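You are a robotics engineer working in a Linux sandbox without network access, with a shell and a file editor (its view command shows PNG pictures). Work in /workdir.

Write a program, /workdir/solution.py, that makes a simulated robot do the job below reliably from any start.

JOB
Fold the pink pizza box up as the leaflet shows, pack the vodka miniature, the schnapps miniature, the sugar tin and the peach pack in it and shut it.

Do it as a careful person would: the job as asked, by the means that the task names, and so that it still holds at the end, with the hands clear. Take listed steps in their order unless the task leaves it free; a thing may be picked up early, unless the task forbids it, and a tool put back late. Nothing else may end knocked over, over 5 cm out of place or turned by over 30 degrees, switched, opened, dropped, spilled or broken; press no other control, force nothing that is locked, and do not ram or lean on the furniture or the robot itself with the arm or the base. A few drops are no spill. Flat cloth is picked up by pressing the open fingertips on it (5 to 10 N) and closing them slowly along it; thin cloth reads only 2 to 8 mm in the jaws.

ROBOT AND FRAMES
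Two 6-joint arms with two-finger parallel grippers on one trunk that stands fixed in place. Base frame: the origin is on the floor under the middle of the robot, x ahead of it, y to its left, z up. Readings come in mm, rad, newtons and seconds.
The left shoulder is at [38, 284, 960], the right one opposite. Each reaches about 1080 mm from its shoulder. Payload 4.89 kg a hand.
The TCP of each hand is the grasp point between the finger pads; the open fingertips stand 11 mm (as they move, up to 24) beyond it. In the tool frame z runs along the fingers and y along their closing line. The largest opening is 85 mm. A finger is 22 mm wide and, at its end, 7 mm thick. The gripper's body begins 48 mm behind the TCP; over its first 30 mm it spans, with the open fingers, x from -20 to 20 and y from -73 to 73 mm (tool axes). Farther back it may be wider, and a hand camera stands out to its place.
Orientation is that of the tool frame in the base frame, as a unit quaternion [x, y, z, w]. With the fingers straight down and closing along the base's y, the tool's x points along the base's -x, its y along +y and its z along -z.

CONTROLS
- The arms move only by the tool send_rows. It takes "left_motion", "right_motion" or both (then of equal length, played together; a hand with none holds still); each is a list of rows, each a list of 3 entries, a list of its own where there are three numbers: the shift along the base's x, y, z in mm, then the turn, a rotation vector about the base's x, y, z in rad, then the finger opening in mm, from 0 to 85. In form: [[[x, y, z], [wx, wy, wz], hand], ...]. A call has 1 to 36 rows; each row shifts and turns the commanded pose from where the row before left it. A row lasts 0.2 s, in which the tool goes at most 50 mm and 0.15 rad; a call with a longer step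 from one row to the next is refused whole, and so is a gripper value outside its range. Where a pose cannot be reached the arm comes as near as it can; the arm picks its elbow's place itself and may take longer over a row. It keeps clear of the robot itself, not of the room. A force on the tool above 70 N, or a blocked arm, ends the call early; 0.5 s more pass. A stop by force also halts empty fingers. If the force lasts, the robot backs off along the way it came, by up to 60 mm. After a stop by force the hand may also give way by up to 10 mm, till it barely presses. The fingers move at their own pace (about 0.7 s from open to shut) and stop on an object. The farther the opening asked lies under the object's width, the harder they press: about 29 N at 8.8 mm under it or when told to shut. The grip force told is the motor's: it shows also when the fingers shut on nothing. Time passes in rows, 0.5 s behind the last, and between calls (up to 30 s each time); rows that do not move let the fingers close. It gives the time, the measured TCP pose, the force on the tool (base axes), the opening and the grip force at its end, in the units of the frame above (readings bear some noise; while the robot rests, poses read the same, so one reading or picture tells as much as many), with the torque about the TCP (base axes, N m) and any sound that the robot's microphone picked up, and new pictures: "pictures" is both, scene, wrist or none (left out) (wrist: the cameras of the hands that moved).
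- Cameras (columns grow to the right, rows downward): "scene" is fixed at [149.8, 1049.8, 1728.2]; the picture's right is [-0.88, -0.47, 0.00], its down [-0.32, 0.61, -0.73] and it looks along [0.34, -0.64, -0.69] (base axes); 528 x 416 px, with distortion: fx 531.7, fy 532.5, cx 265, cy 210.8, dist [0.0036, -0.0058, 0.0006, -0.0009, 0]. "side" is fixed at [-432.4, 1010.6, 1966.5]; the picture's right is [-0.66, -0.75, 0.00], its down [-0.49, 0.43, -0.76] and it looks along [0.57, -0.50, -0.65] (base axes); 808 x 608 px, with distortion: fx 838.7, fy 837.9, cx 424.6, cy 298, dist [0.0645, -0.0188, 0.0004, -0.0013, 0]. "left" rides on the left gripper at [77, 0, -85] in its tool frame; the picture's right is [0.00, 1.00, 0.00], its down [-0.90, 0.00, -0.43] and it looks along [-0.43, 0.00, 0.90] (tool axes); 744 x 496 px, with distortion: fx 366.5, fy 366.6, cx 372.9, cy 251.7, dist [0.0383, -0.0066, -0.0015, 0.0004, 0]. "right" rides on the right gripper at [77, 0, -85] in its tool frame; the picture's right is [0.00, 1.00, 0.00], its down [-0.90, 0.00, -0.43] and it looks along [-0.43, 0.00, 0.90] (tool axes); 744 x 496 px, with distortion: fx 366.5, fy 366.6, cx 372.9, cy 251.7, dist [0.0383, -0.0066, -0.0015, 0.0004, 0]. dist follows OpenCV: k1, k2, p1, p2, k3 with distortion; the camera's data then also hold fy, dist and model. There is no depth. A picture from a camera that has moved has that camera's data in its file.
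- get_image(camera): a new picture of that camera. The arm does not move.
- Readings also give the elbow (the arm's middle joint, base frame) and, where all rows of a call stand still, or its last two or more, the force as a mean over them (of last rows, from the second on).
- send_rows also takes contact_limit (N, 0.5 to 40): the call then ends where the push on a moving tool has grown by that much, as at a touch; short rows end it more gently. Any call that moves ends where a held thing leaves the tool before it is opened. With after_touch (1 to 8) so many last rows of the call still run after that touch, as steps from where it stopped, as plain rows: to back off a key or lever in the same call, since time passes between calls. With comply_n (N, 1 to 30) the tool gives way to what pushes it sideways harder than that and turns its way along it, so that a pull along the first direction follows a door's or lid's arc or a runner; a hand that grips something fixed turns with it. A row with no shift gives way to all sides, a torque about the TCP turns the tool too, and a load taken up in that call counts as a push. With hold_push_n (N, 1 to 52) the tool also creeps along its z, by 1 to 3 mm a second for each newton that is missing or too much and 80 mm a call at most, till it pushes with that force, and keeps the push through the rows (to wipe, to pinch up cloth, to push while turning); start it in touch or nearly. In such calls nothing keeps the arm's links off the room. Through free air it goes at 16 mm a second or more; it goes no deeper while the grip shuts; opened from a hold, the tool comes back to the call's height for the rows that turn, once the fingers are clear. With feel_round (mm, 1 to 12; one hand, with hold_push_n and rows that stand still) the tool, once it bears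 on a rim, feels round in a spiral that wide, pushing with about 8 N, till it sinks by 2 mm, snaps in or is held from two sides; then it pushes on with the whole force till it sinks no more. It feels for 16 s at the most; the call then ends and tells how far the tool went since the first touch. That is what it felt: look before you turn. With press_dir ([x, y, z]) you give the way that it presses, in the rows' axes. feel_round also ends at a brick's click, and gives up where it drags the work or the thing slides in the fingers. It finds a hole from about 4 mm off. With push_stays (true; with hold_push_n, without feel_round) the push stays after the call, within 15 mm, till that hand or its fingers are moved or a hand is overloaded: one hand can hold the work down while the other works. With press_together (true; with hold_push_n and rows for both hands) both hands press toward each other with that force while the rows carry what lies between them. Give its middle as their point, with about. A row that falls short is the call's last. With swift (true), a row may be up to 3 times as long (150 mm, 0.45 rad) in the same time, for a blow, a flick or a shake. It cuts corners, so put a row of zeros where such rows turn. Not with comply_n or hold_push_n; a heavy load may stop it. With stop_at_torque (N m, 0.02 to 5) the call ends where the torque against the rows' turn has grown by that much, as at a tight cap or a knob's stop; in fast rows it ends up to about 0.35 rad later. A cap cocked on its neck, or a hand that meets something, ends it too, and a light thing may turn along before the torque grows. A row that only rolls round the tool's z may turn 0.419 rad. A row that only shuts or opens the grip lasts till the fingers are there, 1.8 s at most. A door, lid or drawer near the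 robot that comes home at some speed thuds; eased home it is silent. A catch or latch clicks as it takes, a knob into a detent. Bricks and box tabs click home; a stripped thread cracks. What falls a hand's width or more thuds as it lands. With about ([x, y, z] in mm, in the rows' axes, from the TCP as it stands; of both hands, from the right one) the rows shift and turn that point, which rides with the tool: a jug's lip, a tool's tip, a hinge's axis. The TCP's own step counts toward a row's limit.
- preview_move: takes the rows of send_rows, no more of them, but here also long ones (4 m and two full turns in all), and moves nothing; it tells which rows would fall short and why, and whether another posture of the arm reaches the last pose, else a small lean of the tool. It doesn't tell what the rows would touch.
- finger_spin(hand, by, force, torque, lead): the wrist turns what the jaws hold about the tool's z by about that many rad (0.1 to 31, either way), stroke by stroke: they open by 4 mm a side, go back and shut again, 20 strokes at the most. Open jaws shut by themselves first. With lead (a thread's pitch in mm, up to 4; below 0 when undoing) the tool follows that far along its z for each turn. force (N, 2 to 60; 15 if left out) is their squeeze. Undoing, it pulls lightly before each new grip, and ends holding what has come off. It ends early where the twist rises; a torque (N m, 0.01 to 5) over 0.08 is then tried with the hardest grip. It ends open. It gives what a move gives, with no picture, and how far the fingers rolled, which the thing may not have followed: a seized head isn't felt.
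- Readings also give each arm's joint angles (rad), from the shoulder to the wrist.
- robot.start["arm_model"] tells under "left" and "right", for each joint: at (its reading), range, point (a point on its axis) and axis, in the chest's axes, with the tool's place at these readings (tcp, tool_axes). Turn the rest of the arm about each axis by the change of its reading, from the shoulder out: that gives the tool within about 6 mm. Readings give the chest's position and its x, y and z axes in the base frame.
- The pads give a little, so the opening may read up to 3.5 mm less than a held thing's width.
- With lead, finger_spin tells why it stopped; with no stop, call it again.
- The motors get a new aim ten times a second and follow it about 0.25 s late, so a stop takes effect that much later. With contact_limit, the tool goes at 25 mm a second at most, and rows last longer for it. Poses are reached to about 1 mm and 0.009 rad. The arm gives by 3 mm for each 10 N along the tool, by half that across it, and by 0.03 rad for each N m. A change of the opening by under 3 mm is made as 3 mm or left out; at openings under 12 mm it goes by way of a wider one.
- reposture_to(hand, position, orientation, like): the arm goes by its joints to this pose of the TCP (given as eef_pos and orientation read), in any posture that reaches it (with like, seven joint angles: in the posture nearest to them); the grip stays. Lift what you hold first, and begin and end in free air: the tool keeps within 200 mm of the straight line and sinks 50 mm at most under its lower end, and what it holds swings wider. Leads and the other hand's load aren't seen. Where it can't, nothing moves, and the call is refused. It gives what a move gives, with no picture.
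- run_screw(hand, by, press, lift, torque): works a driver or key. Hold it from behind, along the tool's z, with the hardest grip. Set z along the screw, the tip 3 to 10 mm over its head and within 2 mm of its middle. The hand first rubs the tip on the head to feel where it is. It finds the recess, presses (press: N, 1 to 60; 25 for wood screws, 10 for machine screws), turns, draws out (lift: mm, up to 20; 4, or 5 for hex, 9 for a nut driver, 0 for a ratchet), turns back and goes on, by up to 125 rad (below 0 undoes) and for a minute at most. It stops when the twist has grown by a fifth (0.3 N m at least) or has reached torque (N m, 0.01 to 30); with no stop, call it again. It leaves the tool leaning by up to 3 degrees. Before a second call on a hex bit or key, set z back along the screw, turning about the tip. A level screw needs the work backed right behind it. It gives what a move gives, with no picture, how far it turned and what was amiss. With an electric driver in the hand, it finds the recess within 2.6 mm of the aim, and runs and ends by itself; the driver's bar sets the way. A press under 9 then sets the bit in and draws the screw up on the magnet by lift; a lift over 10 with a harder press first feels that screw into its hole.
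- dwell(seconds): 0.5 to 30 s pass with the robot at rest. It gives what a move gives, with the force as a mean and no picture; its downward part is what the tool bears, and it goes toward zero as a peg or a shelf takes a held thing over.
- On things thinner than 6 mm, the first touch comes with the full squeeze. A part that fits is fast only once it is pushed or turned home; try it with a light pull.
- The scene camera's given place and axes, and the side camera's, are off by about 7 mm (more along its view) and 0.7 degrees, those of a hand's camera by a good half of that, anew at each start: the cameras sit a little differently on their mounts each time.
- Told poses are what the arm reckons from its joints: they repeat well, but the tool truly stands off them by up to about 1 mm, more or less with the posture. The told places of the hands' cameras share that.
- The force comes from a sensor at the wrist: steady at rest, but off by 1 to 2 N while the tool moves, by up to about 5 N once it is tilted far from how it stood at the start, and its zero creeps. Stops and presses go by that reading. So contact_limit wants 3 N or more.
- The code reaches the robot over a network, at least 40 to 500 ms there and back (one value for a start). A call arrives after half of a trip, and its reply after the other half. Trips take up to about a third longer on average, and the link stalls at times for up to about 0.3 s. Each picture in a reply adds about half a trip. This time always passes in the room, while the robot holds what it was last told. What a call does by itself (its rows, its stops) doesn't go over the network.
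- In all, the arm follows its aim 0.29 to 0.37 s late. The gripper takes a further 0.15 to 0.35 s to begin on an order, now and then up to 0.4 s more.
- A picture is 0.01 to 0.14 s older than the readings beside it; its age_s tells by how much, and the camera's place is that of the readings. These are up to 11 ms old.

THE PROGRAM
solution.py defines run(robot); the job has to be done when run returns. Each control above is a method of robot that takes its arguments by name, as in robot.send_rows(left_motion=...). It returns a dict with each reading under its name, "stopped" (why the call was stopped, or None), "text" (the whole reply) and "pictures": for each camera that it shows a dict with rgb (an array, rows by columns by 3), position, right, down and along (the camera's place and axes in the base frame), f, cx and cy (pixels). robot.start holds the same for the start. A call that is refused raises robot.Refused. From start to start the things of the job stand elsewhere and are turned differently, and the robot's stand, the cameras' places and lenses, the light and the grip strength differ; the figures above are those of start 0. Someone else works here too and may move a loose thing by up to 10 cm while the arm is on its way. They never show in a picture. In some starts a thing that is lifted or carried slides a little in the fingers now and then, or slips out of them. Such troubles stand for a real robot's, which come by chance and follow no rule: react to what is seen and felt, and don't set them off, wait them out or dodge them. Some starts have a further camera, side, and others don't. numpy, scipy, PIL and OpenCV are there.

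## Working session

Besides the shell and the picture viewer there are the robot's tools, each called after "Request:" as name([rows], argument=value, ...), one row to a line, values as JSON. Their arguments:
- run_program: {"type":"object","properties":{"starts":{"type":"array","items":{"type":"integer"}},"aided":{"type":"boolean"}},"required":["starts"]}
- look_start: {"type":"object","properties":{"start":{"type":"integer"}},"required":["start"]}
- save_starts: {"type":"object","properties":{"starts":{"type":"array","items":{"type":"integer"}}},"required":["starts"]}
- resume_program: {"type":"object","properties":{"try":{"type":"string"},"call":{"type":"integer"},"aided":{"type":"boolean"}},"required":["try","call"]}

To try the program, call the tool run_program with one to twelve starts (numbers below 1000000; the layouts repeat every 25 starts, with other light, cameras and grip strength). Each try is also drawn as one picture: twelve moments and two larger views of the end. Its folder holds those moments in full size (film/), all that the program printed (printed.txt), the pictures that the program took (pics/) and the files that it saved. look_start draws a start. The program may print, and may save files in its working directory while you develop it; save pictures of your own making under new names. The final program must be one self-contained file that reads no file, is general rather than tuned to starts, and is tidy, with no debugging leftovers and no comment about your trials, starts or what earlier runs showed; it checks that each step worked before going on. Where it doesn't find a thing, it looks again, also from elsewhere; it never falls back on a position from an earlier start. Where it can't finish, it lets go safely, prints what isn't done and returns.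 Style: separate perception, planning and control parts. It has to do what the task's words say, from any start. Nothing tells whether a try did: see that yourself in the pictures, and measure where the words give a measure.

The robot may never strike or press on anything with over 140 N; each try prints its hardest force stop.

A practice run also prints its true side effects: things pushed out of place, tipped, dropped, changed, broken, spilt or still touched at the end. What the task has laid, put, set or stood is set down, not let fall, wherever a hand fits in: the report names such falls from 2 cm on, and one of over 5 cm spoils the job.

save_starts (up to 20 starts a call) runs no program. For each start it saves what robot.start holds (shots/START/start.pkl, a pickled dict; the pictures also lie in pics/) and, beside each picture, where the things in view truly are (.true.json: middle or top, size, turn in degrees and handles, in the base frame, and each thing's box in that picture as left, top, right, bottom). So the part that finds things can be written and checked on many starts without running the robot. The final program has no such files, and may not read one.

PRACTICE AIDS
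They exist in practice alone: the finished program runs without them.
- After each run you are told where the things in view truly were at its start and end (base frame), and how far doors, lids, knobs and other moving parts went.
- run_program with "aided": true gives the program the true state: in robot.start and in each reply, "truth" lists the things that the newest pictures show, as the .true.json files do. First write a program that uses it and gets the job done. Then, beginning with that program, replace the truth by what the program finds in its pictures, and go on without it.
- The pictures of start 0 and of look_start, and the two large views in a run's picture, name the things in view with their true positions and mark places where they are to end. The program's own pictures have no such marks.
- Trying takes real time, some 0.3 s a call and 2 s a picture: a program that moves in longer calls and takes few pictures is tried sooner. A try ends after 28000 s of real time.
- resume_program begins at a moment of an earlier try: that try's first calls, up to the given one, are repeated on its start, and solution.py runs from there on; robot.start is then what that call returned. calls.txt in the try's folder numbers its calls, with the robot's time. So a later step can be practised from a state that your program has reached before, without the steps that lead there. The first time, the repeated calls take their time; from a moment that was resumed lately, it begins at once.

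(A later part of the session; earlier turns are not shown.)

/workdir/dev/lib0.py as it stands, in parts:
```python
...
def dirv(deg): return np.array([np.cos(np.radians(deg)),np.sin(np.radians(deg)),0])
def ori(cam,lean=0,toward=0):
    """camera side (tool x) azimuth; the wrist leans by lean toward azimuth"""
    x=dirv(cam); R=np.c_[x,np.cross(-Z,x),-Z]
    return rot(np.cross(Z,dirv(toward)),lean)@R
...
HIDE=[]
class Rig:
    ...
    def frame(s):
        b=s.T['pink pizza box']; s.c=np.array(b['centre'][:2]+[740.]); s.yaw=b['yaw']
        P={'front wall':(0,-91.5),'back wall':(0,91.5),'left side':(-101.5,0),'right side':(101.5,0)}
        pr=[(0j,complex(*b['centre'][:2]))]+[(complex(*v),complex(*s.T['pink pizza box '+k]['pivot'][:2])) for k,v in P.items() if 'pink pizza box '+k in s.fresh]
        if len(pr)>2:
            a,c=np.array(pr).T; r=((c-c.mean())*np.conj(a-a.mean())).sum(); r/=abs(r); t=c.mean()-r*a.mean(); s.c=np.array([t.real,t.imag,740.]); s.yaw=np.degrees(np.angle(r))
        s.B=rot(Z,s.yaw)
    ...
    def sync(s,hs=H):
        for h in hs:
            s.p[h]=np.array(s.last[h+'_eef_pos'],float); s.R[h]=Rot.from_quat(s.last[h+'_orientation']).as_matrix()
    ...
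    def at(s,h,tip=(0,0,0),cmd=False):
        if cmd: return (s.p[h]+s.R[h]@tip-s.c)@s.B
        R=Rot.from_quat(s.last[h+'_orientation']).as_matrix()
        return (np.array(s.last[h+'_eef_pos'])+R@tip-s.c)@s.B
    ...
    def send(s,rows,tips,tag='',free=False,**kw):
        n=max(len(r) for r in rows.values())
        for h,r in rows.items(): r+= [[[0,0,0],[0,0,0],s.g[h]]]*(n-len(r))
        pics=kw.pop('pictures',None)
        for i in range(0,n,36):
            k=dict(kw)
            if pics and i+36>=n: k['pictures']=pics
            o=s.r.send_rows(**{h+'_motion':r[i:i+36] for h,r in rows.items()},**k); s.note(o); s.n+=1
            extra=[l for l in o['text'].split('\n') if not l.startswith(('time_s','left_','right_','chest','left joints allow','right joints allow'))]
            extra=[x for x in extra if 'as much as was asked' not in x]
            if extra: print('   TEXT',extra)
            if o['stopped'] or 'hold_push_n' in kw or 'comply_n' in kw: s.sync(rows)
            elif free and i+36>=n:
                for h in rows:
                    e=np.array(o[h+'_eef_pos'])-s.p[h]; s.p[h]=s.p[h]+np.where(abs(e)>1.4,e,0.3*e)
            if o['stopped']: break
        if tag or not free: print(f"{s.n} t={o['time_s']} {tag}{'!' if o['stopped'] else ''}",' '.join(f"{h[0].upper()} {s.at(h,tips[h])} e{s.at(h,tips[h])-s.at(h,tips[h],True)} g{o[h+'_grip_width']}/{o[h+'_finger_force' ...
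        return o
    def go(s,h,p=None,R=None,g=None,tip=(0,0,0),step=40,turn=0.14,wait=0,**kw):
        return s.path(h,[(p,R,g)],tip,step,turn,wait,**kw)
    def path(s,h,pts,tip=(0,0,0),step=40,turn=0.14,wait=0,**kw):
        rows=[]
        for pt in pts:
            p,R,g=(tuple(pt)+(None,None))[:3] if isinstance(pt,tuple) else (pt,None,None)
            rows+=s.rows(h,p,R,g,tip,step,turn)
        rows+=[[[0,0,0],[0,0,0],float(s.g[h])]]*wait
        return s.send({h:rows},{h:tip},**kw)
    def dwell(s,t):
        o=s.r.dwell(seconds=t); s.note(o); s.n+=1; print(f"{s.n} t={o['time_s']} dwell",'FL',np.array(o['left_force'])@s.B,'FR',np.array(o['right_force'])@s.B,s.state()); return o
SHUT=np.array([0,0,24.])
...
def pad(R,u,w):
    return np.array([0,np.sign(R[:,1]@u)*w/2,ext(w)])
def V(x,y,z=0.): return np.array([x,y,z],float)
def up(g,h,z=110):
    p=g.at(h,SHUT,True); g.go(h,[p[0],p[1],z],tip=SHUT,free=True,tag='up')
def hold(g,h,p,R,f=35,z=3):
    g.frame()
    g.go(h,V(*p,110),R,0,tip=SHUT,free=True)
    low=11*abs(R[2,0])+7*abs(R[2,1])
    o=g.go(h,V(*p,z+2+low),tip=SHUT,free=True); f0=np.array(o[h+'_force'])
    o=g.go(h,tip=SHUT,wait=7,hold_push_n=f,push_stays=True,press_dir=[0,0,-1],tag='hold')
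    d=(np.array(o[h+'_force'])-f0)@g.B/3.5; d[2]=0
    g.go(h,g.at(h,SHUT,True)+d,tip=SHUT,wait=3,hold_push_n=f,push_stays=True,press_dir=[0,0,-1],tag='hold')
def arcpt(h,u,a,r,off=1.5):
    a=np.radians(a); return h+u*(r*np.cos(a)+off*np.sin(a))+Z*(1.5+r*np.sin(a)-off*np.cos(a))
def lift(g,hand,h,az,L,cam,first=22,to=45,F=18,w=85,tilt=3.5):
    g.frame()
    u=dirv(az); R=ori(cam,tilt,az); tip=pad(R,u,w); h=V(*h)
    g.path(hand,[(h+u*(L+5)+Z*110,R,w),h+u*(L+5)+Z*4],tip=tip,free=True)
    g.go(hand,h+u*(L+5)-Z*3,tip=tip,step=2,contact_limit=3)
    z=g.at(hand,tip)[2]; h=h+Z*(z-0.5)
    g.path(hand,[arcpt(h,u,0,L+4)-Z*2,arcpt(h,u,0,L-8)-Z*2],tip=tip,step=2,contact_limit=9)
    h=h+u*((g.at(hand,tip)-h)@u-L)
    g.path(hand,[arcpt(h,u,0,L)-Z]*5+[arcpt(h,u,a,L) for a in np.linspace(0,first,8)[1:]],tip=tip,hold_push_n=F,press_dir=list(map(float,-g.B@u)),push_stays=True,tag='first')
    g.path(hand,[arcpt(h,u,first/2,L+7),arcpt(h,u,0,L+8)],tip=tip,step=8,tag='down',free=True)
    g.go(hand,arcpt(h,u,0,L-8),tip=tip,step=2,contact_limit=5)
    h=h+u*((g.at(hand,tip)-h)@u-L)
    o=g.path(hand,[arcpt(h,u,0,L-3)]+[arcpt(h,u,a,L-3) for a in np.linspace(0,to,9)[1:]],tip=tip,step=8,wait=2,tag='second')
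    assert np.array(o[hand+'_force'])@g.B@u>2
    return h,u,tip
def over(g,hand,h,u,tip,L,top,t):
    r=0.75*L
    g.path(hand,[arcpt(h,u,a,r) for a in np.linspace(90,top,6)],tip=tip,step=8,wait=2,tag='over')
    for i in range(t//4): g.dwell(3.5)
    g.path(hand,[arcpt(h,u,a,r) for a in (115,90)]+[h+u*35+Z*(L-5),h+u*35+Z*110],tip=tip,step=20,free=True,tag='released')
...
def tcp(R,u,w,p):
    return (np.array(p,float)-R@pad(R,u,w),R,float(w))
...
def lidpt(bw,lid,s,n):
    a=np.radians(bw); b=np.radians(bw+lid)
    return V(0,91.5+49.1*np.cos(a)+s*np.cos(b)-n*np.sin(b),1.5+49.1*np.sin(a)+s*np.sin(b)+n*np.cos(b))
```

```bash
cd /workdir && cat runs/024_start0/printed.txt | cut -c1-220 | tail -22;  cat runs/025_start0/printed.txt | cut -c1-220 | head -24
```

```text
5 t=367.0 down R [-144.   229.4    2.5] e[ 0.1 -0.  -0.4] g85.2/0.1 FL [ 0.4  0.7 39.5] FR [-0.4 -0.1  0.2] box [ 1. -0.  2.] 0 t0 LBE=84.9 RBE=83.3 LW=4.4 RW=96.8
6 t=369.1 ! R [-135.4  229.8    1. ] e[0. 0. 0.] g85.2/0.0 FL [ 0.4  0.7 39.4] FR [-3.   0.3 -0.1] box [ 1. -0.  2.] 0 t0 LBE=84.9 RBE=83.3 LW=4.4 RW=96.8
7 t=372.1 second R [-123.9  229.8   27.4] e[-1.6 -0.2 -0.8] g85.2/0.5 FL [ 0.7  1.  39.2] FR [-6.  -0.4 -2. ] box [ 1. -0.  2.] 0 t0 LBE=84.9 RBE=83.3 LW=45.4 RW=96.8
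8 t=374.8 raise R [-88.9 229.8  57.3] e[-0.3 -0.2  0.4] g24.3/2.2 FL [ 0.7  0.7 39.3] FR [-3.8 -0.4  1.1] box [ 1. -0.  2.] 0 t0 LBE=84.9 RBE=83.3 LW=84.5 RW=96.8
9 t=377.5 over R [-55.6 229.6  39.4] e[ 0.2 -0.4  3. ] g24.0/0.9 FL [ 0.4  0.7 39.1] FR [-2.2 -0.9  4.1] box [ 1. -0.  2.] 0 t0 LBE=84.9 RBE=83.3 LW=158.1 RW=96.8
10 t=381.6 dwell FL [ 0.6  0.8 39. ] FR [-1.8 -1.1  3.7] box [ 1. -0.  2.] 0 t0 LBE=84.9 RBE=83.3 LW=158.5 RW=96.7
11 t=385.6 dwell FL [ 0.5  0.9 39.3] FR [-1.6 -0.7  3.9] box [ 1. -0.  2.] 0 t0 LBE=84.9 RBE=83.3 LW=158.6 RW=96.7
12 t=389.0 released R [-96.1 229.5 135.5] e[ 0.3 -0.4 -0.1] g24.0/0.0 FL [ 0.3  0.7 39.5] FR [-0.3 -0.1 -0.4] box [ 1. -0.  2.] 0 t0 LBE=84.9 RBE=83.3 LW=94.3 RW=96.7
13 t=390.3 up L [ 48.2 230.9  97.8] e[-0.4 -0.3  0. ] g0.0/23.3 FL [-0.3 -1.  -0.5] FR [-0.6  0.1 -0.2] box [2. 1. 2.] 0 t0 LBE=84.9 RBE=83.3 LW=94.3 RW=96.7
17 t=397.7 hold R [  0.6 173.8   6.8] e[0. 0. 0.] g0.0/19.1 FL [ 0.6 -0.1 -0.3] FR [-14.9   2.   40.4] box [0. 0. 2.] 0 t0 LBE=84.9 RBE=83.3 LW=94.3 RW=96.7
18 t=399.2 hold R [  0.5 173.9   6.8] e[0. 0. 0.] g0.0/19.0 FL [ 0.6 -0.1 -0.9] FR [-2.1  2.8 38.9] box [0. 0. 2.] 0 t0 LBE=84.9 RBE=83.3 LW=94.3 RW=96.7
20 t=403.1 ! L [ -0.6 359.4   0.7] e[0. 0. 0.] g85.2/0.3 FL [-0.2 -0.4  0.6] FR [-2.5  2.6 39.9] box [0. 0. 2.] 0 t0 LBE=84.9 RBE=83.3 LW=94.3 RW=96.7
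21 t=404.5 ! L [  0.  358.9   0.3] e[0. 0. 0.] g85.2/0.7 FL [-0.1 -1.2  2.6] FR [-2.8  2.7 40.6] box [0. 0. 2.] 0 t0 LBE=84.9 RBE=83.3 LW=94.3 RW=96.7
22 t=407.6 first L [ -0.  349.4  16.4] e[0. 0. 0.] g85.5/1.3 FL [ 3.2 15.1  1.4] FR [-2.5  0.8 40.3] box [ 0. -1.  2.] 0 t0 LBE=84.9 RBE=83.3 LW=94.3 RW=96.7 FL=23.2
23 t=409.3 down L [  0.1 362.9   0.7] e[ 0.1 -0.2  0.2] g85.2/1.0 FL [ 0.3 -0.6  3.5] FR [-2.3  1.4 40.1] box [ 0. -1.  2.] 0 t0 LBE=84.9 RBE=83.3 LW=94.3 RW=96.7 FL=5.7
24 t=411.5 ! L [  0.2 353.    0.2] e[0. 0. 0.] g85.2/1.2 FL [-1.6  1.6  2.3] FR [-2.2  1.2 40.4] box [ 0. -1.  2.] 0 t0 LBE=84.9 RBE=83.3 LW=94.3 RW=96.7 FL=5.7
25 t=414.4 second L [  0.1 341.2  26.6] e[ 0.1  1.1 -0.5] g85.2/0.9 FL [ 0.8  4.9 -0.4] FR [-2.9  1.2 40.5] box [ 0. -1.  2.] 0 t0 LBE=84.9 RBE=83.3 LW=94.2 RW=96.7 FL=46.4
26 t=417.1 raise L [ -0.4 307.3  55.3] e[-0.4  0.6 -0.3] g24.0/1.6 FL [ 0.3  1.6 -1.1] FR [-2.7  1.1 40.5] box [ 0. -1.  2.] 0 t0 LBE=84.9 RBE=83.3 LW=94.2 RW=96.7 FL=83.8
27 t=419.8 over L [  0.1 274.5  36.5] e[ 0.1 -0.2  1. ] g24.0/0.6 FL [0.6 1.6 3.6] FR [-2.4  1.1 40.5] box [ 0. -1.  2.] 0 t0 LBE=84.9 RBE=83.3 LW=94.2 RW=96.7 FL=161.8
28 t=423.9 dwell FL [0.5 1.5 3.2] FR [-2.5  0.9 40.4] box [ 0. -1.  2.] 0 t0 LBE=84.9 RBE=83.3 LW=94.2 RW=96.7 FL=162.2
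29 t=427.9 dwell FL [0.6 1.2 3. ] FR [-2.4  1.1 40.4] box [ 0. -1.  2.] 0 t0 LBE=84.9 RBE=83.3 LW=94.2 RW=96.7 FL=162.3
30 t=430.6 released L [ -0.  314.8 135. ] e[-0.   0.1  0. ] g23.7/0.0 FL [-0.4 -1.   0. ] FR [-2.2  0.6 40.1] box [ 0. -1.  2.] 0 t0 LBE=84.9 RBE=83.3 LW=94.2 RW=96.7 FL=96.6
1 t=432.1 up R [ -3.7 175.4  97.7] e[-0.4 -0.1 -0. ] g0.0/23.5 FL [-0.4 -0.8  0. ] FR [-0.5  0.8 -1.2] box [-0. -0.  2.] 0 t0 LBE=84.9 RBE=83.3 LW=94.2 RW=96.7 FL=96.6
4 t=437.3 hold R [ -0.1 -20.2   8.6] e[0. 0. 0.] g0.0/19.1 FL [-0.3 -0.4  0.4] FR [-8.2  4.  24.7] box [-0. -0.  1.] 0 t0 LBE=84.9 RBE=83.3 LW=94.2? RW=96.7 FL=96.6
5 t=438.8 hold R [ -0.2 -20.2   8.6] e[0. 0. 0.] g0.0/18.5 FL [-0.3 -0.7  0.4] FR [-0.2  2.6 24.1] box [-0. -0.  1.] 0 t0 LBE=84.9 RBE=83.3 LW=94.2? RW=96.7 FL=96.6
7 t=442.4 grip L [ -0.8 311.9  17.7] e[-0.8  0.9 -0. ] g2.7/23.7 FL [-0.8  2.2  0.2] FR [-0.3  2.3 23.8] box [-0. -0.  1.] 0 t0 LBE=84.9 RBE=83.3 LW=94.2 RW=96.7 FL=96.1
8 t=444.4 lift L [ -0.7 272.1 131.1] e[-0.7  1.2 -0.1] g2.7/23.5 FL [-0.8  3.3 -0.1] FR [ 0.1  2.7 23.8] box [-0. -0.  1.] 0 t0 LBE=84.9 RBE=83.3 LID=16.0 LW=94.2 RW=96.7 FL=82.6
9 t=446.1 lift L [ -0.8 194.6 201.4] e[-0.8  0.6  0.8] g2.7/23.6 FL [-1.2  2.6  2. ] FR [ 0.1  2.5 23.9] box [-0. -0.  1.] 0 t0 LBE=86.6 RBE=83.3? BW=42.7 LID=20.4 LW=94.2 RW=96.7 FL=70.1
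10 t=450.7 dwell FL [-2.8  2.9  2.9] FR [ 0.   2.  23.8] box [-0. -0.  1.] 0 t0 LBE=86.6 RBE=83.3? BW=42.5 LID=20.6 LW=94.2 RW=96.7 FL=70.6
11 t=452.4 back L [  0.3 289.9 101.3] e[ 0.3  0.9 -0. ] g2.7/23.9 FL [-0.8  2.8  1.5] FR [-0.9  1.6 26.4] box [ 1. -1.  1.] 0 t0 LBE=85.0 RBE=83.3 BW=42.5? LID=9.0 LW=94.2 RW=96.7 FL=87.2
12 t=454.7 open L [  0.6 289.9 100.8] e[ 0.6  1.  -0.5] g50.4/0.1 FL [-0.1 -0.7 -0.2] FR [-0.4  2.5 26. ] box [ 1. -1.  1.] 0 t0 LBE=85.0 RBE=83.3 BW=42.5? LID=6.3 LW=94.2 RW=96.7 FL=87.3
   TEXT ['left hand out of reach, approached as far as the arm can: row 8 (row 8: joint 6 at its end (1 is at the shoulder); short by 8.0 mm and 0.07 rad)']
13 t=457.0 free L [ -0.1 338.4 168.2] e[-0.1  1.3 -1.4] g85.2/0.1 FL [-0.1 -0.9  0.6] FR [-0.5  2.3 25.6] box [ 1. -1.  1.] 0 t0 LBE=85.0 RBE=83.3 BW=15.2 LID=6.3 LW=94.2 RW=96.7? FL=87.3
   TEXT ['left hand out of reach, approached as far as the arm can: row 1 (row 1: joint 6 at its end (1 is at the shoulder); short by 31.0 mm and 0.105 rad)']
14 t=457.9 under L [ -0.3 344.8 188.5] e[0. 0. 0.] g85.2/0.0 FL [ 0.3 -0.3  0.6] FR [-0.6  2.3 26. ] box [ 1. -1.  1.] 0 t0 LBE=85.0 RBE=83.3 BW=15.2 LID=6.3 LW=94.2 RW=96.7? FL=87.3
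15 t=460.6 lid40 L [  0.  226.7 152.2] e[-0.   0.3  0. ] g85.2/0.2 FL [ 0.6 -0.1  0.1] FR [ 0.1  2.7 23.8] box [ 1. -1.  1.] 0 t0 LBE=85.0 RBE=83.4 BW=15.2? LID=12.4 LW=94.2 RW=96.7 FL=91.3
16 t=462.8 lid75 L [ -0.4 121.7 214.1] e[-0.4 -0.1 -0. ] g85.2/0.1 FL [ 0.1  0.9 -0.5] FR [ 0.2  2.8 23.6] box [ 1. -1.  1.] 0 t0 LBE=87.5 RBE=83.4? BW=54.7 LID=20.8 LW=94.2 RW=96.7 FL=91.3
17 t=464.7 lid105 L [  0.2  14.2 213.1] e[ 0.2 -0.4  0.1] g85.2/0.0 FL [0.  0.6 0.6] FR [ 0.1  3.  24.2] box [ 1. -1.  1.] 0 t0 LBE=89.2 RBE=83.4? BW=83.6 LID=20.2 LW=94.2 RW=96.7 FL=91.3
18 t=466.6 lid120 L [ -0.4 -13.5 201.9] e[-0.4  0.8  0.6] g68.4/0.2 FL [-0.5  1.6  0.6] FR [ 0.   2.7 24.2] box [ 1. -1.  1.] 0 t0 LBE=90.0 RBE=83.4? BW=90.5 LID=24.6 LW=94.2 RW=96.7 FL=91.3
19 t=468.5 away R [  -3.1 -169.2  106.6] e[-0.2  0.   0. ] g0.0/22.9 FL [-1.2  0.1  0. ] FR [-0.4  1.8 -1.5] box [  1. -43.   1.] 0 t0 LBE=89.3 RBE=89.3 BW=85.7 LID=17.0 LW=94.2 RW=96.7 FL=91.3
20 t=470.8 lid140 L [  0.3 -38.1 177.7] e[0.3 0.5 6. ] g43.2/15.4 FL [-1.1  0.3 14.8] FR [ 0.1  1.6 -1.3] box [  2. -69.   1.] 0 t0 LBE=88.9 RBE=88.7 BW=78.5 LID=33.8 LW=94.2 RW=96.7 FL=86.9
21 t=473.3 lid155 L [  0.2 -47.4 146.7] e[0.2 0.7 7.2] g41.1/23.0 FL [ 0.   2.5 19.3] FR [-0.1  1.9 -1.7] box [  1. -69.   1.] 0 t0 LBE=88.8 RBE=88.6 BW=76.7 LID=46.8 LW=94.2 RW=96.7 FL=123.6
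22 t=475.4 lid165 L [  0.3 -52.6 136.8] e[ 0.3  0.4 22. ] g42.0/29.2 FL [ 0.   4.9 49.9] FR [-0.3  1.7 -1.6] box [  1. -69.   1.] 0 t0 LBE=93.1 RBE=90.9 BW=70.1 LID=58.5 LW=94.0 RW=100.2 FL=125.5
   TEXT ['stops so far: 1, the hardest at 74 N', 'stopped in row 2 (left hand): the force on the tool passed its limit at 74 N (the readings are from after the stop); the commanded pose is now the measured one']
23 t=476.6 lid170! L [  1.6 -56.7 136.5] e[0. 0. 0.] g38.7/7.4 FL [-0.7  0.   8.2] FR [-0.1  1.6 -1.9] box [  3. -72.   1.] 0 t0 LBE=93.7 RBE=90.9? BW=71.6 LID=57.9 LW=97.2 RW=101.3 FL=130.8
   TEXT ['stops so far: 2, the hardest at 77 N', 'stopped in row 6 (left hand): the force on the tool passed its limit at 77 N (the readings are from after the stop); the commanded pose is now the measured one']
```

```bash
cd /workdir/dev && cat lib0.py > ../solution.py; cat >> ../solution.py <<'E'
def split(t):
    bw=np.interp(t,[0,36,112,200],[0,20,90,90]); return bw,t-bw
def run(robot):
    HIDE.extend('FW WT IW LFE RFE LBE RBE'.split())
    g=Rig(robot)
    h,u,tip=lift(g,'left',(97,230),0,41,90,first=26)
    over3(g,'left',h,0,90,41,135,4)
    up(g,'right'); g.go('right',[-150,200,130],ori(270,5,180),tip=SHUT,free=True)
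    hold(g,'left',(50,230),ori(0,25,0),f=40)
    h,u,tip=lift(g,'right',(-97,230),180,41,270,first=26)
    over3(g,'right',h,180,270,41,138,4)
    up(g,'left'); g.go('left',[0,300,130],ori(90,5,90),tip=SHUT,free=True); g.go('left',[0,370,130],ori(180,5,90),tip=SHUT,free=True)
    hold(g,'right',(0,175),ori(270,22,270),f=40)
    h,u,tip=lift(g,'left',(0,313.6),90,40.4,180,first=26)
    over3(g,'left',h,90,180,40.4,150,4)
    up(g,'right',120)
    hold(g,'right',(0,-20),ori(270,30,270),f=25)
    h='left'; tip=(0,0,23.9)
    g.path(h,[(V(0,313,100),ori(180,3,270),30),V(0,313,18)],tip=tip,free=True)
    g.go(h,g=0,tip=tip,wait=1,tag='grip')
    def G(t): return (lidpt(*split(t),172.5+0.07*t,16.5),ori(180,3+0.7*t,270))
    g.path(h,[G(t) for t in np.linspace(5,35,7)],tip=tip,tag='lift')
    g.path(h,[G(t) for t in np.linspace(40,66,5)],tip=tip,tag='lift')
    g.dwell(4)
    g.path(h,[G(t) for t in np.linspace(55,27,5)],tip=tip,tag='back')
    g.go(h,g=50,tip=tip,wait=1,tag='open')
    u=Y
    g.path(h,[G(25)[0]+V(0,-15,50),tcp(ori(180,20,90),u,85,V(0,340,160))[:1]+(ori(180,20,90),85)],tip=tip,free=True,tag='free')
    g.path(h,[tcp(ori(180,30,90),u,85,V(0,330,100)),tcp(ori(180,30,90),u,85,V(0,300,50))],free=True,tag='under',pictures='wrist')
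    def P(t): return tcp(ori(180,np.interp(t,[40,100,150],[30,10,0]),90),u,85,lidpt(*split(t),np.interp(t,[20,70],[168,145]),np.interp(t,[20,60],[-25,-1.5])))
    for a,b in((25,40),(45,75),(80,105),(110,120)):
        g.path(h,[P(t) for t in np.arange(a,b+1,5)],tag=f'lid{b}')
    g.dwell(4)
    g.path(h,[P(t) for t in np.arange(110,49,-10)],tag='back')
    g.path('right',[V(0,-45,70),V(0,-125,80),V(0,-125,25),V(0,-104,25)],tip=SHUT,free=True,tag='block')
def over3(g,hand,h,az,cam,L,top,t,tilt=5):
    u=dirv(az); R=ori(cam,tilt,az); r=L-11
    g.path(hand,[tcp(R,u,w,arcpt(h,u,a,rr)) for a,rr,w in zip(np.linspace(50,85,8),np.linspace(L-4,r,8),np.linspace(78,24,8))],step=15,wait=2,tag='raise')
    g.path(hand,[tcp(R,u,24,arcpt(h,u,a,r)) for a in np.linspace(95,top,6)],step=8,wait=2,tag='over')
    for i in range(t//4): g.dwell(3.5)
    g.path(hand,[tcp(R,u,24,arcpt(h,u,a,r)) for a in (120,100,85,75,65)]+[tcp(R,u,24,h+u*18+Z*110)],step=20,free=True,tag='released')
E
```

```text
(no output)
```

Request:
resume_program(try="runs/023_start0", call=132, aided=true)

```text
start 0: the program crashed; ended at 367 s after 24 calls; force stops 0; side effects: kit box lid is still touched; picture: runs/028_start0/film.png
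truly, at the start (base frame, mm): pink pizza box middle [626.0, 184.0, 741.0], turned 46.0 degrees; vodka miniature middle [709.0, -117.0, 750.0], turned 136.0 degrees; pink pizza box inside top [625.0, 185.0, 743.0], turned 46.0 degrees; schnapps miniature middle [769.0, -263.0, 750.0], turned 128.0 degrees; sugar tin middle [922.0, -61.0, 750.0], turned -158.0 degrees; peach pack middle [816.0, -144.0, 750.0], turned 95.0 degrees; pink pizza box front wall middle [709.0, 102.0, 741.0], turned to -0.0 degrees (shut 90.0, open 0.0); pink pizza box right side middle [715.0, 274.0, 741.0], turned to 0.0 degrees (shut 90.0, open 0.0); pink pizza box wall top middle [729.0, 83.0, 741.0], turned to -0.0 degrees (shut 90.0, open 0.0); pink pizza box right front ear middle [798.0, 191.0, 741.0], turned to -0.0 degrees (shut 90.0, open 0.0); pink pizza box inner wall middle [749.0, 64.0, 741.0], turned to 0.0 degrees (shut 90.0, open 0.0); pink pizza box back wall middle [543.0, 265.0, 741.0], turned to -0.0 degrees (shut 90.0, open 0.0); pink pizza box left side middle [538.0, 94.0, 741.0], turned to 0.0 degrees (shut 90.0, open 0.0); pink pizza box right back ear middle [632.0, 355.0, 741.0], turned to 0.0 degrees (shut 90.0, open 0.0); pink pizza box left front ear middle [622.0, 12.0, 741.0], turned to -0.0 degrees (shut 90.0, open 0.0); leaflet middle [906.0, 353.0, 873.0], turned -60.0 degrees
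truly, at the end (base frame, mm): pink pizza box middle [626.0, 186.0, 742.0], turned 45.0 degrees; vodka miniature middle [709.0, -117.0, 750.0], turned 136.0 degrees; schnapps miniature middle [769.0, -263.0, 750.0], turned 128.0 degrees; sugar tin middle [922.0, -61.0, 750.0], turned -158.0 degrees; peach pack middle [816.0, -144.0, 750.0], turned 95.0 degrees; pink pizza box right lid wing middle [536.0, 421.0, 760.0], turned to 74.9 degrees (shut 90.0, open 0.0); pink pizza box left lid wing middle [381.0, 267.0, 743.0], turned to 3.5 degrees (shut 90.0, open 0.0); pink pizza box lid middle [465.0, 347.0, 741.0], turned to 0.1 degrees (shut 90.0, open 0.0); pink pizza box lid flap middle [390.0, 422.0, 741.0], turned to 0.1 degrees (shut 90.0, open 0.0); pink pizza box back wall middle [544.0, 268.0, 741.0], turned to -0.1 degrees (shut 90.0, open 0.0); pink pizza box right back ear middle [614.0, 303.0, 766.0], turned to 83.3 degrees (shut 90.0, open 0.0); pink pizza box left back ear middle [509.0, 198.0, 766.0], turned to 84.9 degrees (shut 90.0, open 0.0); pink pizza box left side middle [554.0, 114.0, 766.0], turned to 90.4 degrees (shut 90.0, open 0.0); pink pizza box right side middle [698.0, 257.0, 766.0], turned to 90.0 degrees (shut 90.0, open 0.0); pink pizza box inner wall middle [685.0, 125.0, 768.0], turned to 98.6 degrees (shut 90.0, open 0.0); pink pizza box wall top middle [688.0, 123.0, 791.0], turned to 80.5 degrees (shut 90.0, open 0.0)
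truly, parts that move: pink pizza box front wall turns from 90 (shut) to 0 (open) degrees: -0 at the start, -0 to 89.5 on the way, 89.5 at the end; pink pizza box right side turns from 90 (shut) to 0 (open) degrees: 0 at the start, 0 to 90 on the way, 90 at the end; pink pizza box wall top turns from 90 (shut) to 0 (open) degrees: -0 at the start, -0 to 80.5 on the way, 80.5 at the end; pink pizza box right front ear turns from 90 (shut) to 0 (open) degrees: -0 at the start, -0 to -0 on the way, -0 at the end; pink pizza box inner wall turns from 90 (shut) to 0 (open) degrees: 0 at the start, 0 to 98.6 on the way, 98.6 at the end; pink pizza box back wall turns from 90 (shut) to 0 (open) degrees: -0 at the start, -0.1 to -0 on the way, -0.1 at the end; pink pizza box left side turns from 90 (shut) to 0 (open) degrees: 0 at the start, 0 to 90.5 on the way, 90.4 at the end; pink pizza box right back ear turns from 90 (shut) to 0 (open) degrees: 0 at the start, -26.7 to 141.8 on the way, 83.3 at the end
=331.1 raise L [ 92.  229.8  55.5] e[ 0.9 -0.2 -0.7] g24.3/1.7 FL [ 3.4 -1.7  0.3] FR [-1.7  0.9 39.6] box [-1.  0.  2.] -0 t0 LS=90.5 RS=90.0 RW=83.1
9 t=333.4 over L [ 67.9 229.8  49.5] e[ 1.1 -0.2  0.7] g24.3/1.3 FL [ 3.  -1.2  4.4] FR [-1.7  0.9 39.5] box [-1.  0.  2.] -0 t0 LS=90.5 RS=90.0 RW=130.3
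10 t=337.5 dwell FL [ 2.7 -1.3  4.1] FR [-1.6  1.1 39.7] box [-1.  0.  2.] -0 t0 LS=90.5 RS=90.0 RW=131.1
11 t=340.2 released L [105.  229.9 133.5] e[ 0. -0.  0.] g23.7/0.0 FL [-0.1 -0.8  0. ] FR [-1.4  1.  39.2] box [-1.  0.  2.] -0 t0 LS=90.5 RS=90.0 RW=74.9
12 t=341.4 up R [-57.3 230.   87.6] e[-1.1  0.4 -0.4] g0.0/23.5 FL [-0.1 -0.8 -0.1] FR [-0.1  1.2 -0.5] box [-1. -0.  2.] -0 t0 LS=90.5 RS=90.0 RW=74.9
16 t=351.4 hold L [ 50.3 229.9   7. ] e[0. 0. 0.] g0.0/18.8 FL [-7.4  2.9 41.8] FR [-0.4  0.1 -0.2] box [ 0. -0.  2.] -0 t0 LS=90.5 RS=90.0 RW=74.9
17 t=352.8 hold L [ 50.3 229.9   6.9] e[0. 0. 0.] g0.0/18.9 FL [-4.8 -0.4 40.3] FR [-0.2  0.2  0.1] box [ 0. -0.  2.] -0 t0 LS=90.5 RS=90.0 RW=74.9
19 t=356.0 ! R [-143.9  229.7    1.9] e[0. 0. 0.] g84.9/0.1 FL [-4.7 -0.3 40.4] FR [-0.2  0.1  0.2] box [ 0. -0.  2.] -0 t0 LS=90.5 RS=90.0 RW=74.9
20 t=358.1 ! R [-136.6  229.8    1.3] e[0. 0. 0.] g85.2/1.8 FL [-4.7 -0.3 40.5] FR [-2.3  0.2  3.3] box [ 0. -0.  2.] -0 t0 LS=90.5 RS=90.0 RW=74.9
21 t=361.2 first R [-131.2  230.8   15.1] e[0. 0. 0.] g85.5/1.5 FL [ 1.6  0.2 37.5] FR [-14.4   1.   -1.2] box [2. 0. 2.] -0 t0 LS=90.5 RS=90.0 LW=19.8 RW=74.9
22 t=362.7 down R [-139.6  229.1    3.8] e[ 0.2  0.1 -0.5] g84.9/0.1 FL [ 2.5  0.5 40.6] FR [-0.1 -0.1  0.2] box [2. 0. 2.] -0 t0 LS=90.5 RS=90.0 LW=3.9 RW=74.9
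23 t=364.4 ! R [-134.2  229.8    2.4] e[0. 0. 0.] g85.2/1.5 FL [ 2.4  0.4 40.3] FR [-2.8  0.1  0.1] box [2. 0. 2.] -0 t0 LS=90.4 RS=90.0 LW=3.7 RW=74.9
24 t=367.3 second R [-120.7  229.7   28.4] e[ 0.4 -0.3 -0.3] g84.9/0.0 FL [ 2.5  0.2 40.6] FR [-0.4  0.2 -0.2] box [2. 0. 2.] -0 t0 LS=90.4 RS=90.0 LW=3.5 RW=74.9
Traceback (most recent call last):
  File "solution.py", line 182, in run
    h,u,tip=lift(g,'right',(-97,230),180,41,270,first=26)
            ~~~~^^^^^^^^^^^^^^^^^^^^^^^^^^^^^^^^^^^^^^^^^
  File "solution.py", line 125, in lift
    assert np.array(o[hand+'_force'])@g.B@u>2
           ^^^^^^^^^^^^^^^^^^^^^^^^^^^^^^^^^^
AssertionError
```

```bash
cd /workdir && ls runs | tail -3 && cut -c1-200 runs/028_start0/printed.txt | head -12; grep -h "first\|down \|second" runs/01[0-9]_start0/printed.txt runs/024_start0/printed.txt | cut -c1-190
```

```text
026_start0
027_start0
028_start0
2 t=317.2 ! L [143.4 230.1   0.7] e[0. 0. 0.] g85.2/0.1 FL [-0.4 -0.8  1.9] FR [ 0.1  1.1 38.9] box [ 0. -0.  2.] -0 t0 LS=90.5 RS=90.0
3 t=319.4 ! L [138.4 229.9   0.4] e[0. 0. 0.] g85.2/1.3 FL [ 1.8 -0.4  2.5] FR [ 0.6  1.6 38.7] box [ 0. -0.  2.] -0 t0 LS=90.5 RS=90.0
4 t=322.5 first L [133.5 229.7  17.4] e[0. 0. 0.] g85.5/0.8 FL [14.1 -1.8  0.2] FR [-2.5  1.  40.1] box [-1.  0.  2.] -0 t0 LS=90.5 RS=90.0 RW=24.6
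5 t=324.0 down L [141.4 230.1   0.4] e[-0.1  0.1 -0. ] g85.5/1.2 FL [ 0.4 -0.5  3.4] FR [-1.3  1.  39.1] box [-1.  0.  2.] -0 t0 LS=90.5 RS=90.0 RW=6.4
6 t=325.5 ! L [137.9 230.1   0.7] e[0. 0. 0.] g85.2/1.0 FL [0.  0.1 2.1] FR [-1.9  0.8 39.3] box [-1.  0.  2.] -0 t0 LS=90.5 RS=90.0 RW=6.5
7 t=328.4 second L [126.6 230.1  25.4] e[ 1.8  0.1 -2.1] g85.2/0.7 FL [ 5.   0.2 -0.9] FR [-2.   1.1 39.7] box [-1.  0.  2.] -0 t0 LS=90.5 RS=90.0 RW=44.6
8 t=331.1 raise L [ 92.  229.8  55.5] e[ 0.9 -0.2 -0.7] g24.3/1.7 FL [ 3.4 -1.7  0.3] FR [-1.7  0.9 39.6] box [-1.  0.  2.] -0 t0 LS=90.5 RS=90.0 RW=83.1
9 t=333.4 over L [ 67.9 229.8  49.5] e[ 1.1 -0.2  0.7] g24.3/1.3 FL [ 3.  -1.2  4.4] FR [-1.7  0.9 39.5] box [-1.  0.  2.] -0 t0 LS=90.5 RS=90.0 RW=130.3
10 t=337.5 dwell FL [ 2.7 -1.3  4.1] FR [-1.6  1.1 39.7] box [-1.  0.  2.] -0 t0 LS=90.5 RS=90.0 RW=131.1
11 t=340.2 released L [105.  229.9 133.5] e[ 0. -0.  0.] g23.7/0.0 FL [-0.1 -0.8  0. ] FR [-1.4  1.  39.2] box [-1.  0.  2.] -0 t0 LS=90.5 RS=90.0 RW=74.9
12 t=341.4 up R [-57.3 230.   87.6] e[-1.1  0.4 -0.4] g0.0/23.5 FL [-0.1 -0.8 -0.1] FR [-0.1  1.2 -0.5] box [-1. -0.  2.] -0 t0 LS=90.5 RS=90.0 RW=74.9
16 t=351.4 hold L [ 50.3 229.9   7. ] e[0. 0. 0.] g0.0/18.8 FL [-7.4  2.9 41.8] FR [-0.4  0.1 -0.2] box [ 0. -0.  2.] -0 t0 LS=90.5 RS=90.0 RW=74.9
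9 t=18.4 first R [-144.7  -19.6   13.8] e[-0.1  0.4 -0.2] g85.2 FL [ 0.   0.1 22.4] FR [-0.1  0.2 -0.2] box [ 2. -1.  1.] 0 t0 
10 t=19.7 down R [-152.1  -19.2    1.7] e[-0.1  0.8  0.4] g85.2 FL [ 0.   0.3 22.7] FR [0.1 0.3 0.2] box [ 2. -1.  1.] 0 t0 
11 t=22.8 second R [-134.6  -19.5   35. ] e[-0.3  0.5  0.1] g85.2 FL [-0.  -0.1 22.5] FR [-0.4  0.1 -0.3] box [ 2. -1.  1.] 0 t0 LS=1.0
28 t=63.6 first L [151.1  20.3   9. ] e[ 2.   0.3 -0.9] g51.3 FL [ 7.4 -0.8 -1.9] FR [-5.1  1.5 21.5] box [ 2. -1.  1.] 0 t0 LS=1.0 RS=9.4
29 t=64.9 down L [155.3  20.5   1.1] e[-0.4  0.5  0. ] g50.1 FL [-0.  -0.1  0.8] FR [-4.4  1.6 21.3] box [ 2. -1.  1.] 0 t0 LS=1.0 RS=0.9
30 t=68.0 second L [137.5  20.4  34.2] e[-0.5  0.4 -0.5] g50.1 FL [ 1.1 -0.5  0.3] FR [-4.6  1.4 20.8] box [ 2. -1.  1.] 0 t0 LS=1.0
10 t=20.7 first R [-141.1  -20.3   17.9] e[ 0.3 -0.3 -0.6] g85.2 FL [ 2.8  0.5 35.8] FR [-0.2  0.2 -0.4] box [3. 0. 1.] 1 t0 
11 t=22.2 down R [-152.1  -20.1    1.2] e[ 0.4 -0.1  0.7] g85.2 FL [ 2.6  0.2 35.7] FR [0.6 0.2 1.8] box [3. 0. 1.] 1 t0 
12 t=25.3 second R [-133.5  -20.3   32.5] e[ 0.3 -0.3 -0.6] g85.2 FL [ 2.6  0.3 35.7] FR [-0.1 -0.1 -0.4] box [3. 0. 1.] 1 t0 LS=0.6
9 t=20.1 first R [-143.9   -0.    18. ] e[0. 0. 0.] g85.5 FL [ 2.4  0.1 39.2] FR [-12.9  -0.4  -1. ] box [ 2. -1.  1.] -1 t0 LS=20.4
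10 t=21.6 down R [-151.    -0.2    2.8] e[ 0.2  0.1 -0.5] g85.2 FL [ 2.   0.4 40. ] FR [-0.  -0.1  0.7] box [ 2. -1.  1.] -1 t0 LS=3.9
12 t=26.0 second R [-133.9    0.1   33.8] e[-1.8  0.1 -0.4] g85.5 FL [ 2.3  0.5 39.5] FR [-7.3 -0.6 -0.5] box [ 2. -1.  1.] -1 t0 LS=44.9
29 t=69.0 first L [144.7   0.8  20.2] e[0. 0. 0.] g85.5 FL [13.4 -1.  -0.1] FR [-1.5  3.  41.2] box [-1.  0.  1.] -0 t0 LS=78.6 RS=23.3
30 t=70.5 down L [151.6  -1.1   0.8] e[-0.1 -0.1 -0.1] g85.2 FL [-0.2 -1.1  2.6] FR [-1.3  2.6 41.2] box [-1.  0.  1.] -0 t0 LS=78.6 RS=5.6
32 t=74.8 second L [135.2   0.1  31.6] e[ 1.3  0.1 -2.2] g85.2 FL [ 5.8 -2.2 -1. ] FR [-2.   2.7 41.4] box [-1.  0.  1.] -0 t0 LS=78.6 RS=45.6
10 t=159.2 first R [  -0.1 -183.7   39.8] e[0. 0. 0.] g85.2 FL [-0.3 -0.1 35.5] FR [-0.1 -0.1 -0.8] box [0. 0. 1.] -0 t0 LS=76.2 RS=79.0 LFE=77.8 RFE=79.7 RBE=-0.9
11 t=161.1 down R [  -0.4 -200.4    1.6] e[-0.3  1.   0.3] g85.2 FL [-0.  -0.1 35.6] FR [-0.1 -0.1 -0.2] box [0. 0. 1.] -0 t0 LS=76.2 RS=79.0 LFE=77.8 RFE=79.6 RBE=-0.9
13 t=167.7 second R [  -1.  -161.1   70.7] e[-1.  -0.8 -1.9] g85.2 FL [-0.2 -0.1 35.6] FR [ 0.1  0.1 -0.6] box [0. 0. 1.] -0 t0 LS=76.2 RS=79.0 LFE=77.8 RFE=79.6 RBE=-0.9
    h,u,tip=lift(g,'right',(0,-91.5),270,L,180,first=22,to=45,F=10)
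18 t=167.7 first R [   0.5 -194.2    0.9] e[0. 0. 0.] g85.5 FL [-0.5 -0.4 35.6] FR [  2.9 -10.9   0.8] box [0. 0. 1.] -0 t0 LS=76.2 RS=79.0 LFE=77.8 RFE=79.6 RBE=-0.9 FW=0.8
19 t=169.0 first R [  -0.  -193.2   10.1] e[0. 0. 0.] g85.5 FL [-0.5  0.8 35.7] FR [ -0.3 -11.7  -0.5] box [0. 0. 1.] -0 t0 LS=76.2 RS=79.0 LFE=77.8 RFE=79.6 RBE=-0.9 FW=3.0 WT=3.1 IW=2.7
20 t=170.3 first R [  -0.  -191.1   19.8] e[0. 0. 0.] g85.5 FL [-0.1  1.3 35.6] FR [ -0.3 -10.4   0.3] box [0. 0. 1.] -0 t0 LS=76.2 RS=79.0 LFE=77.8 RFE=79.6 RBE=-0.9 FW=5.0 WT=6.7 IW=6.2
21 t=171.6 first R [  -0.2 -187.9   28.4] e[0. 0. 0.] g85.5 FL [-0.4  1.7 35.8] FR [ 0.  -8.4  0.2] box [0. 0. 1.] -0 t0 LS=76.2 RS=79.0 LFE=77.8 RFE=79.6 RBE=-0.9 FW=7.2 WT=9.8 IW=9.1
22 t=172.9 first R [  -0.1 -183.8   37.3] e[0. 0. 0.] g85.5 FL [-0.2  1.8 35.9] FR [ 0.2 -9.   1.1] box [0. 0. 1.] -0 t0 LS=76.2 RS=79.0 LFE=77.8 RFE=79.6 RBE=-0.9 FW=9.6 WT=13.3 IW=12.4
23 t=174.2 first R [  -0.2 -177.8   45.5] e[0. 0. 0.] g85.5 FL [-0.5  1.9 36.5] FR [-0.  -6.9  1. ] box [-1.  1.  1.] -0 t0 LS=76.2 RS=79.0 LFE=77.8 RFE=79.6 RBE=-0.9 FW=11.0 WT=19.7 IW=14.5
24 t=175.4 first R [  -0.6 -166.    51.8] e[0. 0. 0.] g85.2 FL [-0.7  1.1 35.5] FR [ 1.1 -0.2 -3. ] box [-1.  1.  1.] -0 t0 LS=76.2 RS=79.0 LFE=77.8 RFE=79.6 RBE=-0.9 FW=23.0 WT=17.3 IW=10.1
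9 t=20.1 first R [-144.7    0.1   18.2] e[0. 0. 0.] g85.5 FL [ 1.6  0.6 39.1] FR [-13.4  -1.2  -0.7] box [1. 0. 1.] -1 t0 LS=20.4
10 t=21.6 down R [-151.2   -0.1    2.8] e[ 0.1 -0.  -0.3] g85.2 FL [ 1.3  0.6 40.1] FR [-0.1  0.1  0.3] box [1. 0. 1.] -1 t0 LS=4.0
12 t=25.9 second R [-134.9   -0.1   33.1] e[-2.4 -0.1 -1. ] g85.5 FL [ 1.8  0.6 39.7] FR [-7.1 -0.5 -0.4] box [1. 0. 1.] -1 t0 LS=44.5
29 t=68.0 first L [145.    0.3  20.4] e[0. 0. 0.] g85.5 FL [13.7  0.4  0.8] FR [-3.3  0.1 40.2] box [-1.  0.  1.] -0 t0 LS=91.5 RS=23.7 LFE=-29.6 LBE=-29.6
30 t=69.5 down L [151.6  -0.4   0.6] e[-0.1 -0.1 -0. ] g85.5 FL [ 0.1 -0.3  3.5] FR [-2.3  0.2 40. ] box [-1.  0.  1.] -0 t0 LS=91.5 RS=5.8 LFE=-29.6 LBE=-29.6
32 t=73.8 second L [135.9   0.1  31. ] e[ 1.6  0.1 -2.5] g85.2 FL [ 6.2 -1.  -0.9] FR [-3.3  0.2 40.5] box [-1.  0.  1.] -0 t0 LS=91.5 RS=45.1 LFE=-29.6 LBE=-29.6
60 t=147.6 first R [   0.4 -180.8   43. ] e[0. 0. 0.] g85.5 FL [ 0.6 10.4 35.7] FR [-3.3 -7.4  1.7] box [-0. -1.  1.] -0 t0 LS=94.3 RS=83.4 LFE=94.0 RFE=82.9 LBE=-29.5 RBE=-26.8 FW=6.8 WT=20
23 t=156.8 first R [  -0.3 -181.8   39.1] e[0. 0. 0.] g85.5 FL [ 0.5  3.  36.6] FR [ -2.5 -11.2   2.3] box [0. 2. 1.] -0 t0 LS=91.2 RS=90.4 LFE=83.0 RFE=83.0 LBE=-29.5 RBE=-26.8 FW=8.1 WT=14
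24 t=158.7 down R [   1.1 -199.4    6.8] e[ 0.3  0.2 -0.6] g85.2 FL [ 0.4  2.8 36.7] FR [-0.1  0.1  0.1] box [0. 2. 1.] -0 t0 LS=91.1 RS=90.4 LFE=83.0 RFE=83.0 LBE=-29.5 RBE=-26.8 IW=0.6
1 t=156.8 first R [  -0.2 -178.3   40.4] e[0. 0. 0.] g85.5 FL [-0.3  3.  36.5] FR [ 0.2 -8.7  2.4] box [-1.  1.  1.] -0 t0 LS=91.7 RS=90.4 LFE=83.0 RFE=83.0 LBE=-29.5 RBE=-26.8 FW=2.2 WT=26.
4 t=365.5 first R [-132.   230.5   15.3] e[0. 0. 0.] g85.5/0.2 FL [ 1.1  0.7 38.2] FR [-16.    0.   -0.1] box [ 1. -0.  2.] 0 t0 LBE=84.9 RBE=83.3 LW=20.9 RW=96.8
5 t=367.0 down R [-144.   229.4    2.5] e[ 0.1 -0.  -0.4] g85.2/0.1 FL [ 0.4  0.7 39.5] FR [-0.4 -0.1  0.2] box [ 1. -0.  2.] 0 t0 LBE=84.9 RBE=83.3 LW=4.4 RW=96.8
7 t=372.1 second R [-123.9  229.8   27.4] e[-1.6 -0.2 -0.8] g85.2/0.5 FL [ 0.7  1.  39.2] FR [-6.  -0.4 -2. ] box [ 1. -0.  2.] 0 t0 LBE=84.9 RBE=83.3 LW=45.4 RW=96.8
22 t=407.6 first L [ -0.  349.4  16.4] e[0. 0. 0.] g85.5/1.3 FL [ 3.2 15.1  1.4] FR [-2.5  0.8 40.3] box [ 0. -1.  2.] 0 t0 LBE=84.9 RBE=83.3 LW=94.3 RW=96.7 FL=23.2
23 t=409.3 down L [  0.1 362.9   0.7] e[ 0.1 -0.2  0.2] g85.2/1.0 FL [ 0.3 -0.6  3.5] FR [-2.3  1.4 40.1] box [ 0. -1.  2.] 0 t0 LBE=84.9 RBE=83.3 LW=94.3 RW=96.7 FL=5.7
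25 t=414.4 second L [  0.1 341.2  26.6] e[ 0.1  1.1 -0.5] g85.2/0.9 FL [ 0.8  4.9 -0.4] FR [-2.9  1.2 40.5] box [ 0. -1.  2.] 0 t0 LBE=84.9 RBE=83.3 LW=94.2 RW=96.7 FL=46.4
```

```bash
cd /workdir/dev && python3 - <<'E'
s=open('lib0.py').read()
a=s.index('def lift(g,'); b=s.index('def over(g,')
new='''def lift(g,hand,h,az,L,cam,first=34,to=45,F=18,w=85,tilt=3.5):
    g.frame()
    u=dirv(az); R=ori(cam,tilt,az); tip=pad(R,u,w); h=V(*h)
    g.path(hand,[(h+u*(L+5)+Z*110,R,w),h+u*(L+5)+Z*4],tip=tip,free=True)
    g.go(hand,h+u*(L+5)-Z*3,tip=tip,step=2,contact_limit=3)
    z=g.at(hand,tip)[2]; h=h+Z*(z-0.5)
    g.path(hand,[arcpt(h,u,0,L+4)-Z*2,arcpt(h,u,0,L-1)-Z*2],tip=tip,step=2)
    kw=dict(tip=tip,hold_push_n=F,press_dir=list(map(float,-g.B@u)))
    g.path(hand,[arcpt(h,u,0,L-1)-Z]*5+[arcpt(h,u,a,L-1) for a in np.linspace(0,first,9)[1:]],tag='first',**kw)
    g.path(hand,[arcpt(h,u,first/2,L+7),arcpt(h,u,0,L+6)-Z,arcpt(h,u,0,L-1)-Z],tip=tip,step=6,tag='down')
    g.path(hand,[arcpt(h,u,0,L-1)]*3+[arcpt(h,u,a,L-1) for a in np.linspace(0,30,7)[1:]],tag='second',**kw)
    o=g.path(hand,[arcpt(h,u,a,L-4) for a in (35,40,45)],tip=tip,step=8,wait=2,tag='third')
    assert np.array(o[hand+'_force'])@g.B@u>2
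    return h,u,tip
def split(t):
    bw=np.interp(t,[0,36,112,200],[0,20,90,90]); return bw,t-bw
def over3(g,hand,h,az,cam,L,top,t,tilt=5):
    u=dirv(az); R=ori(cam,tilt,az); r=L-11
    g.path(hand,[tcp(R,u,w,arcpt(h,u,a,rr)) for a,rr,w in zip(np.linspace(50,85,8),np.linspace(L-4,r,8),np.linspace(78,24,8))],step=15,wait=2,tag='raise')
    g.path(hand,[tcp(R,u,24,arcpt(h,u,a,r)) for a in np.linspace(95,top,6)],step=8,wait=2,tag='over')
    for i in range(t//4): g.dwell(3.5)
    g.path(hand,[tcp(R,u,24,arcpt(h,u,a,r)) for a in (120,100,85,75,65)]+[tcp(R,u,24,h+u*18+Z*110)],step=20,free=True,tag='released')
'''
s=s[:a]+new+s[b:]
s=s.replace("""            if o['stopped'] or 'hold_push_n' in kw or 'comply_n' in kw: s.sync(rows)
""","""            if o['stopped'] or 'comply_n' in kw: s.sync(rows)
            elif 'hold_push_n' in kw:
                for h in rows:
                    d=np.array(kw['press_dir']); k=2 if abs(d[2])>.5 else 3.3
                    s.p[h]=s.p[h]+d*((np.array(o[h+'_eef_pos'])-s.p[h])@d-np.array(o[h+'_force'])@d/k)
""")
open('lib0.py','w').write(s)
r=open('../runs/028_start0/solution.py').read()
run=r[r.index('def run(robot)'):r.index('def over3')]
open('../solution.py','w').write(s+run)
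E
```

```text
(no output)
```

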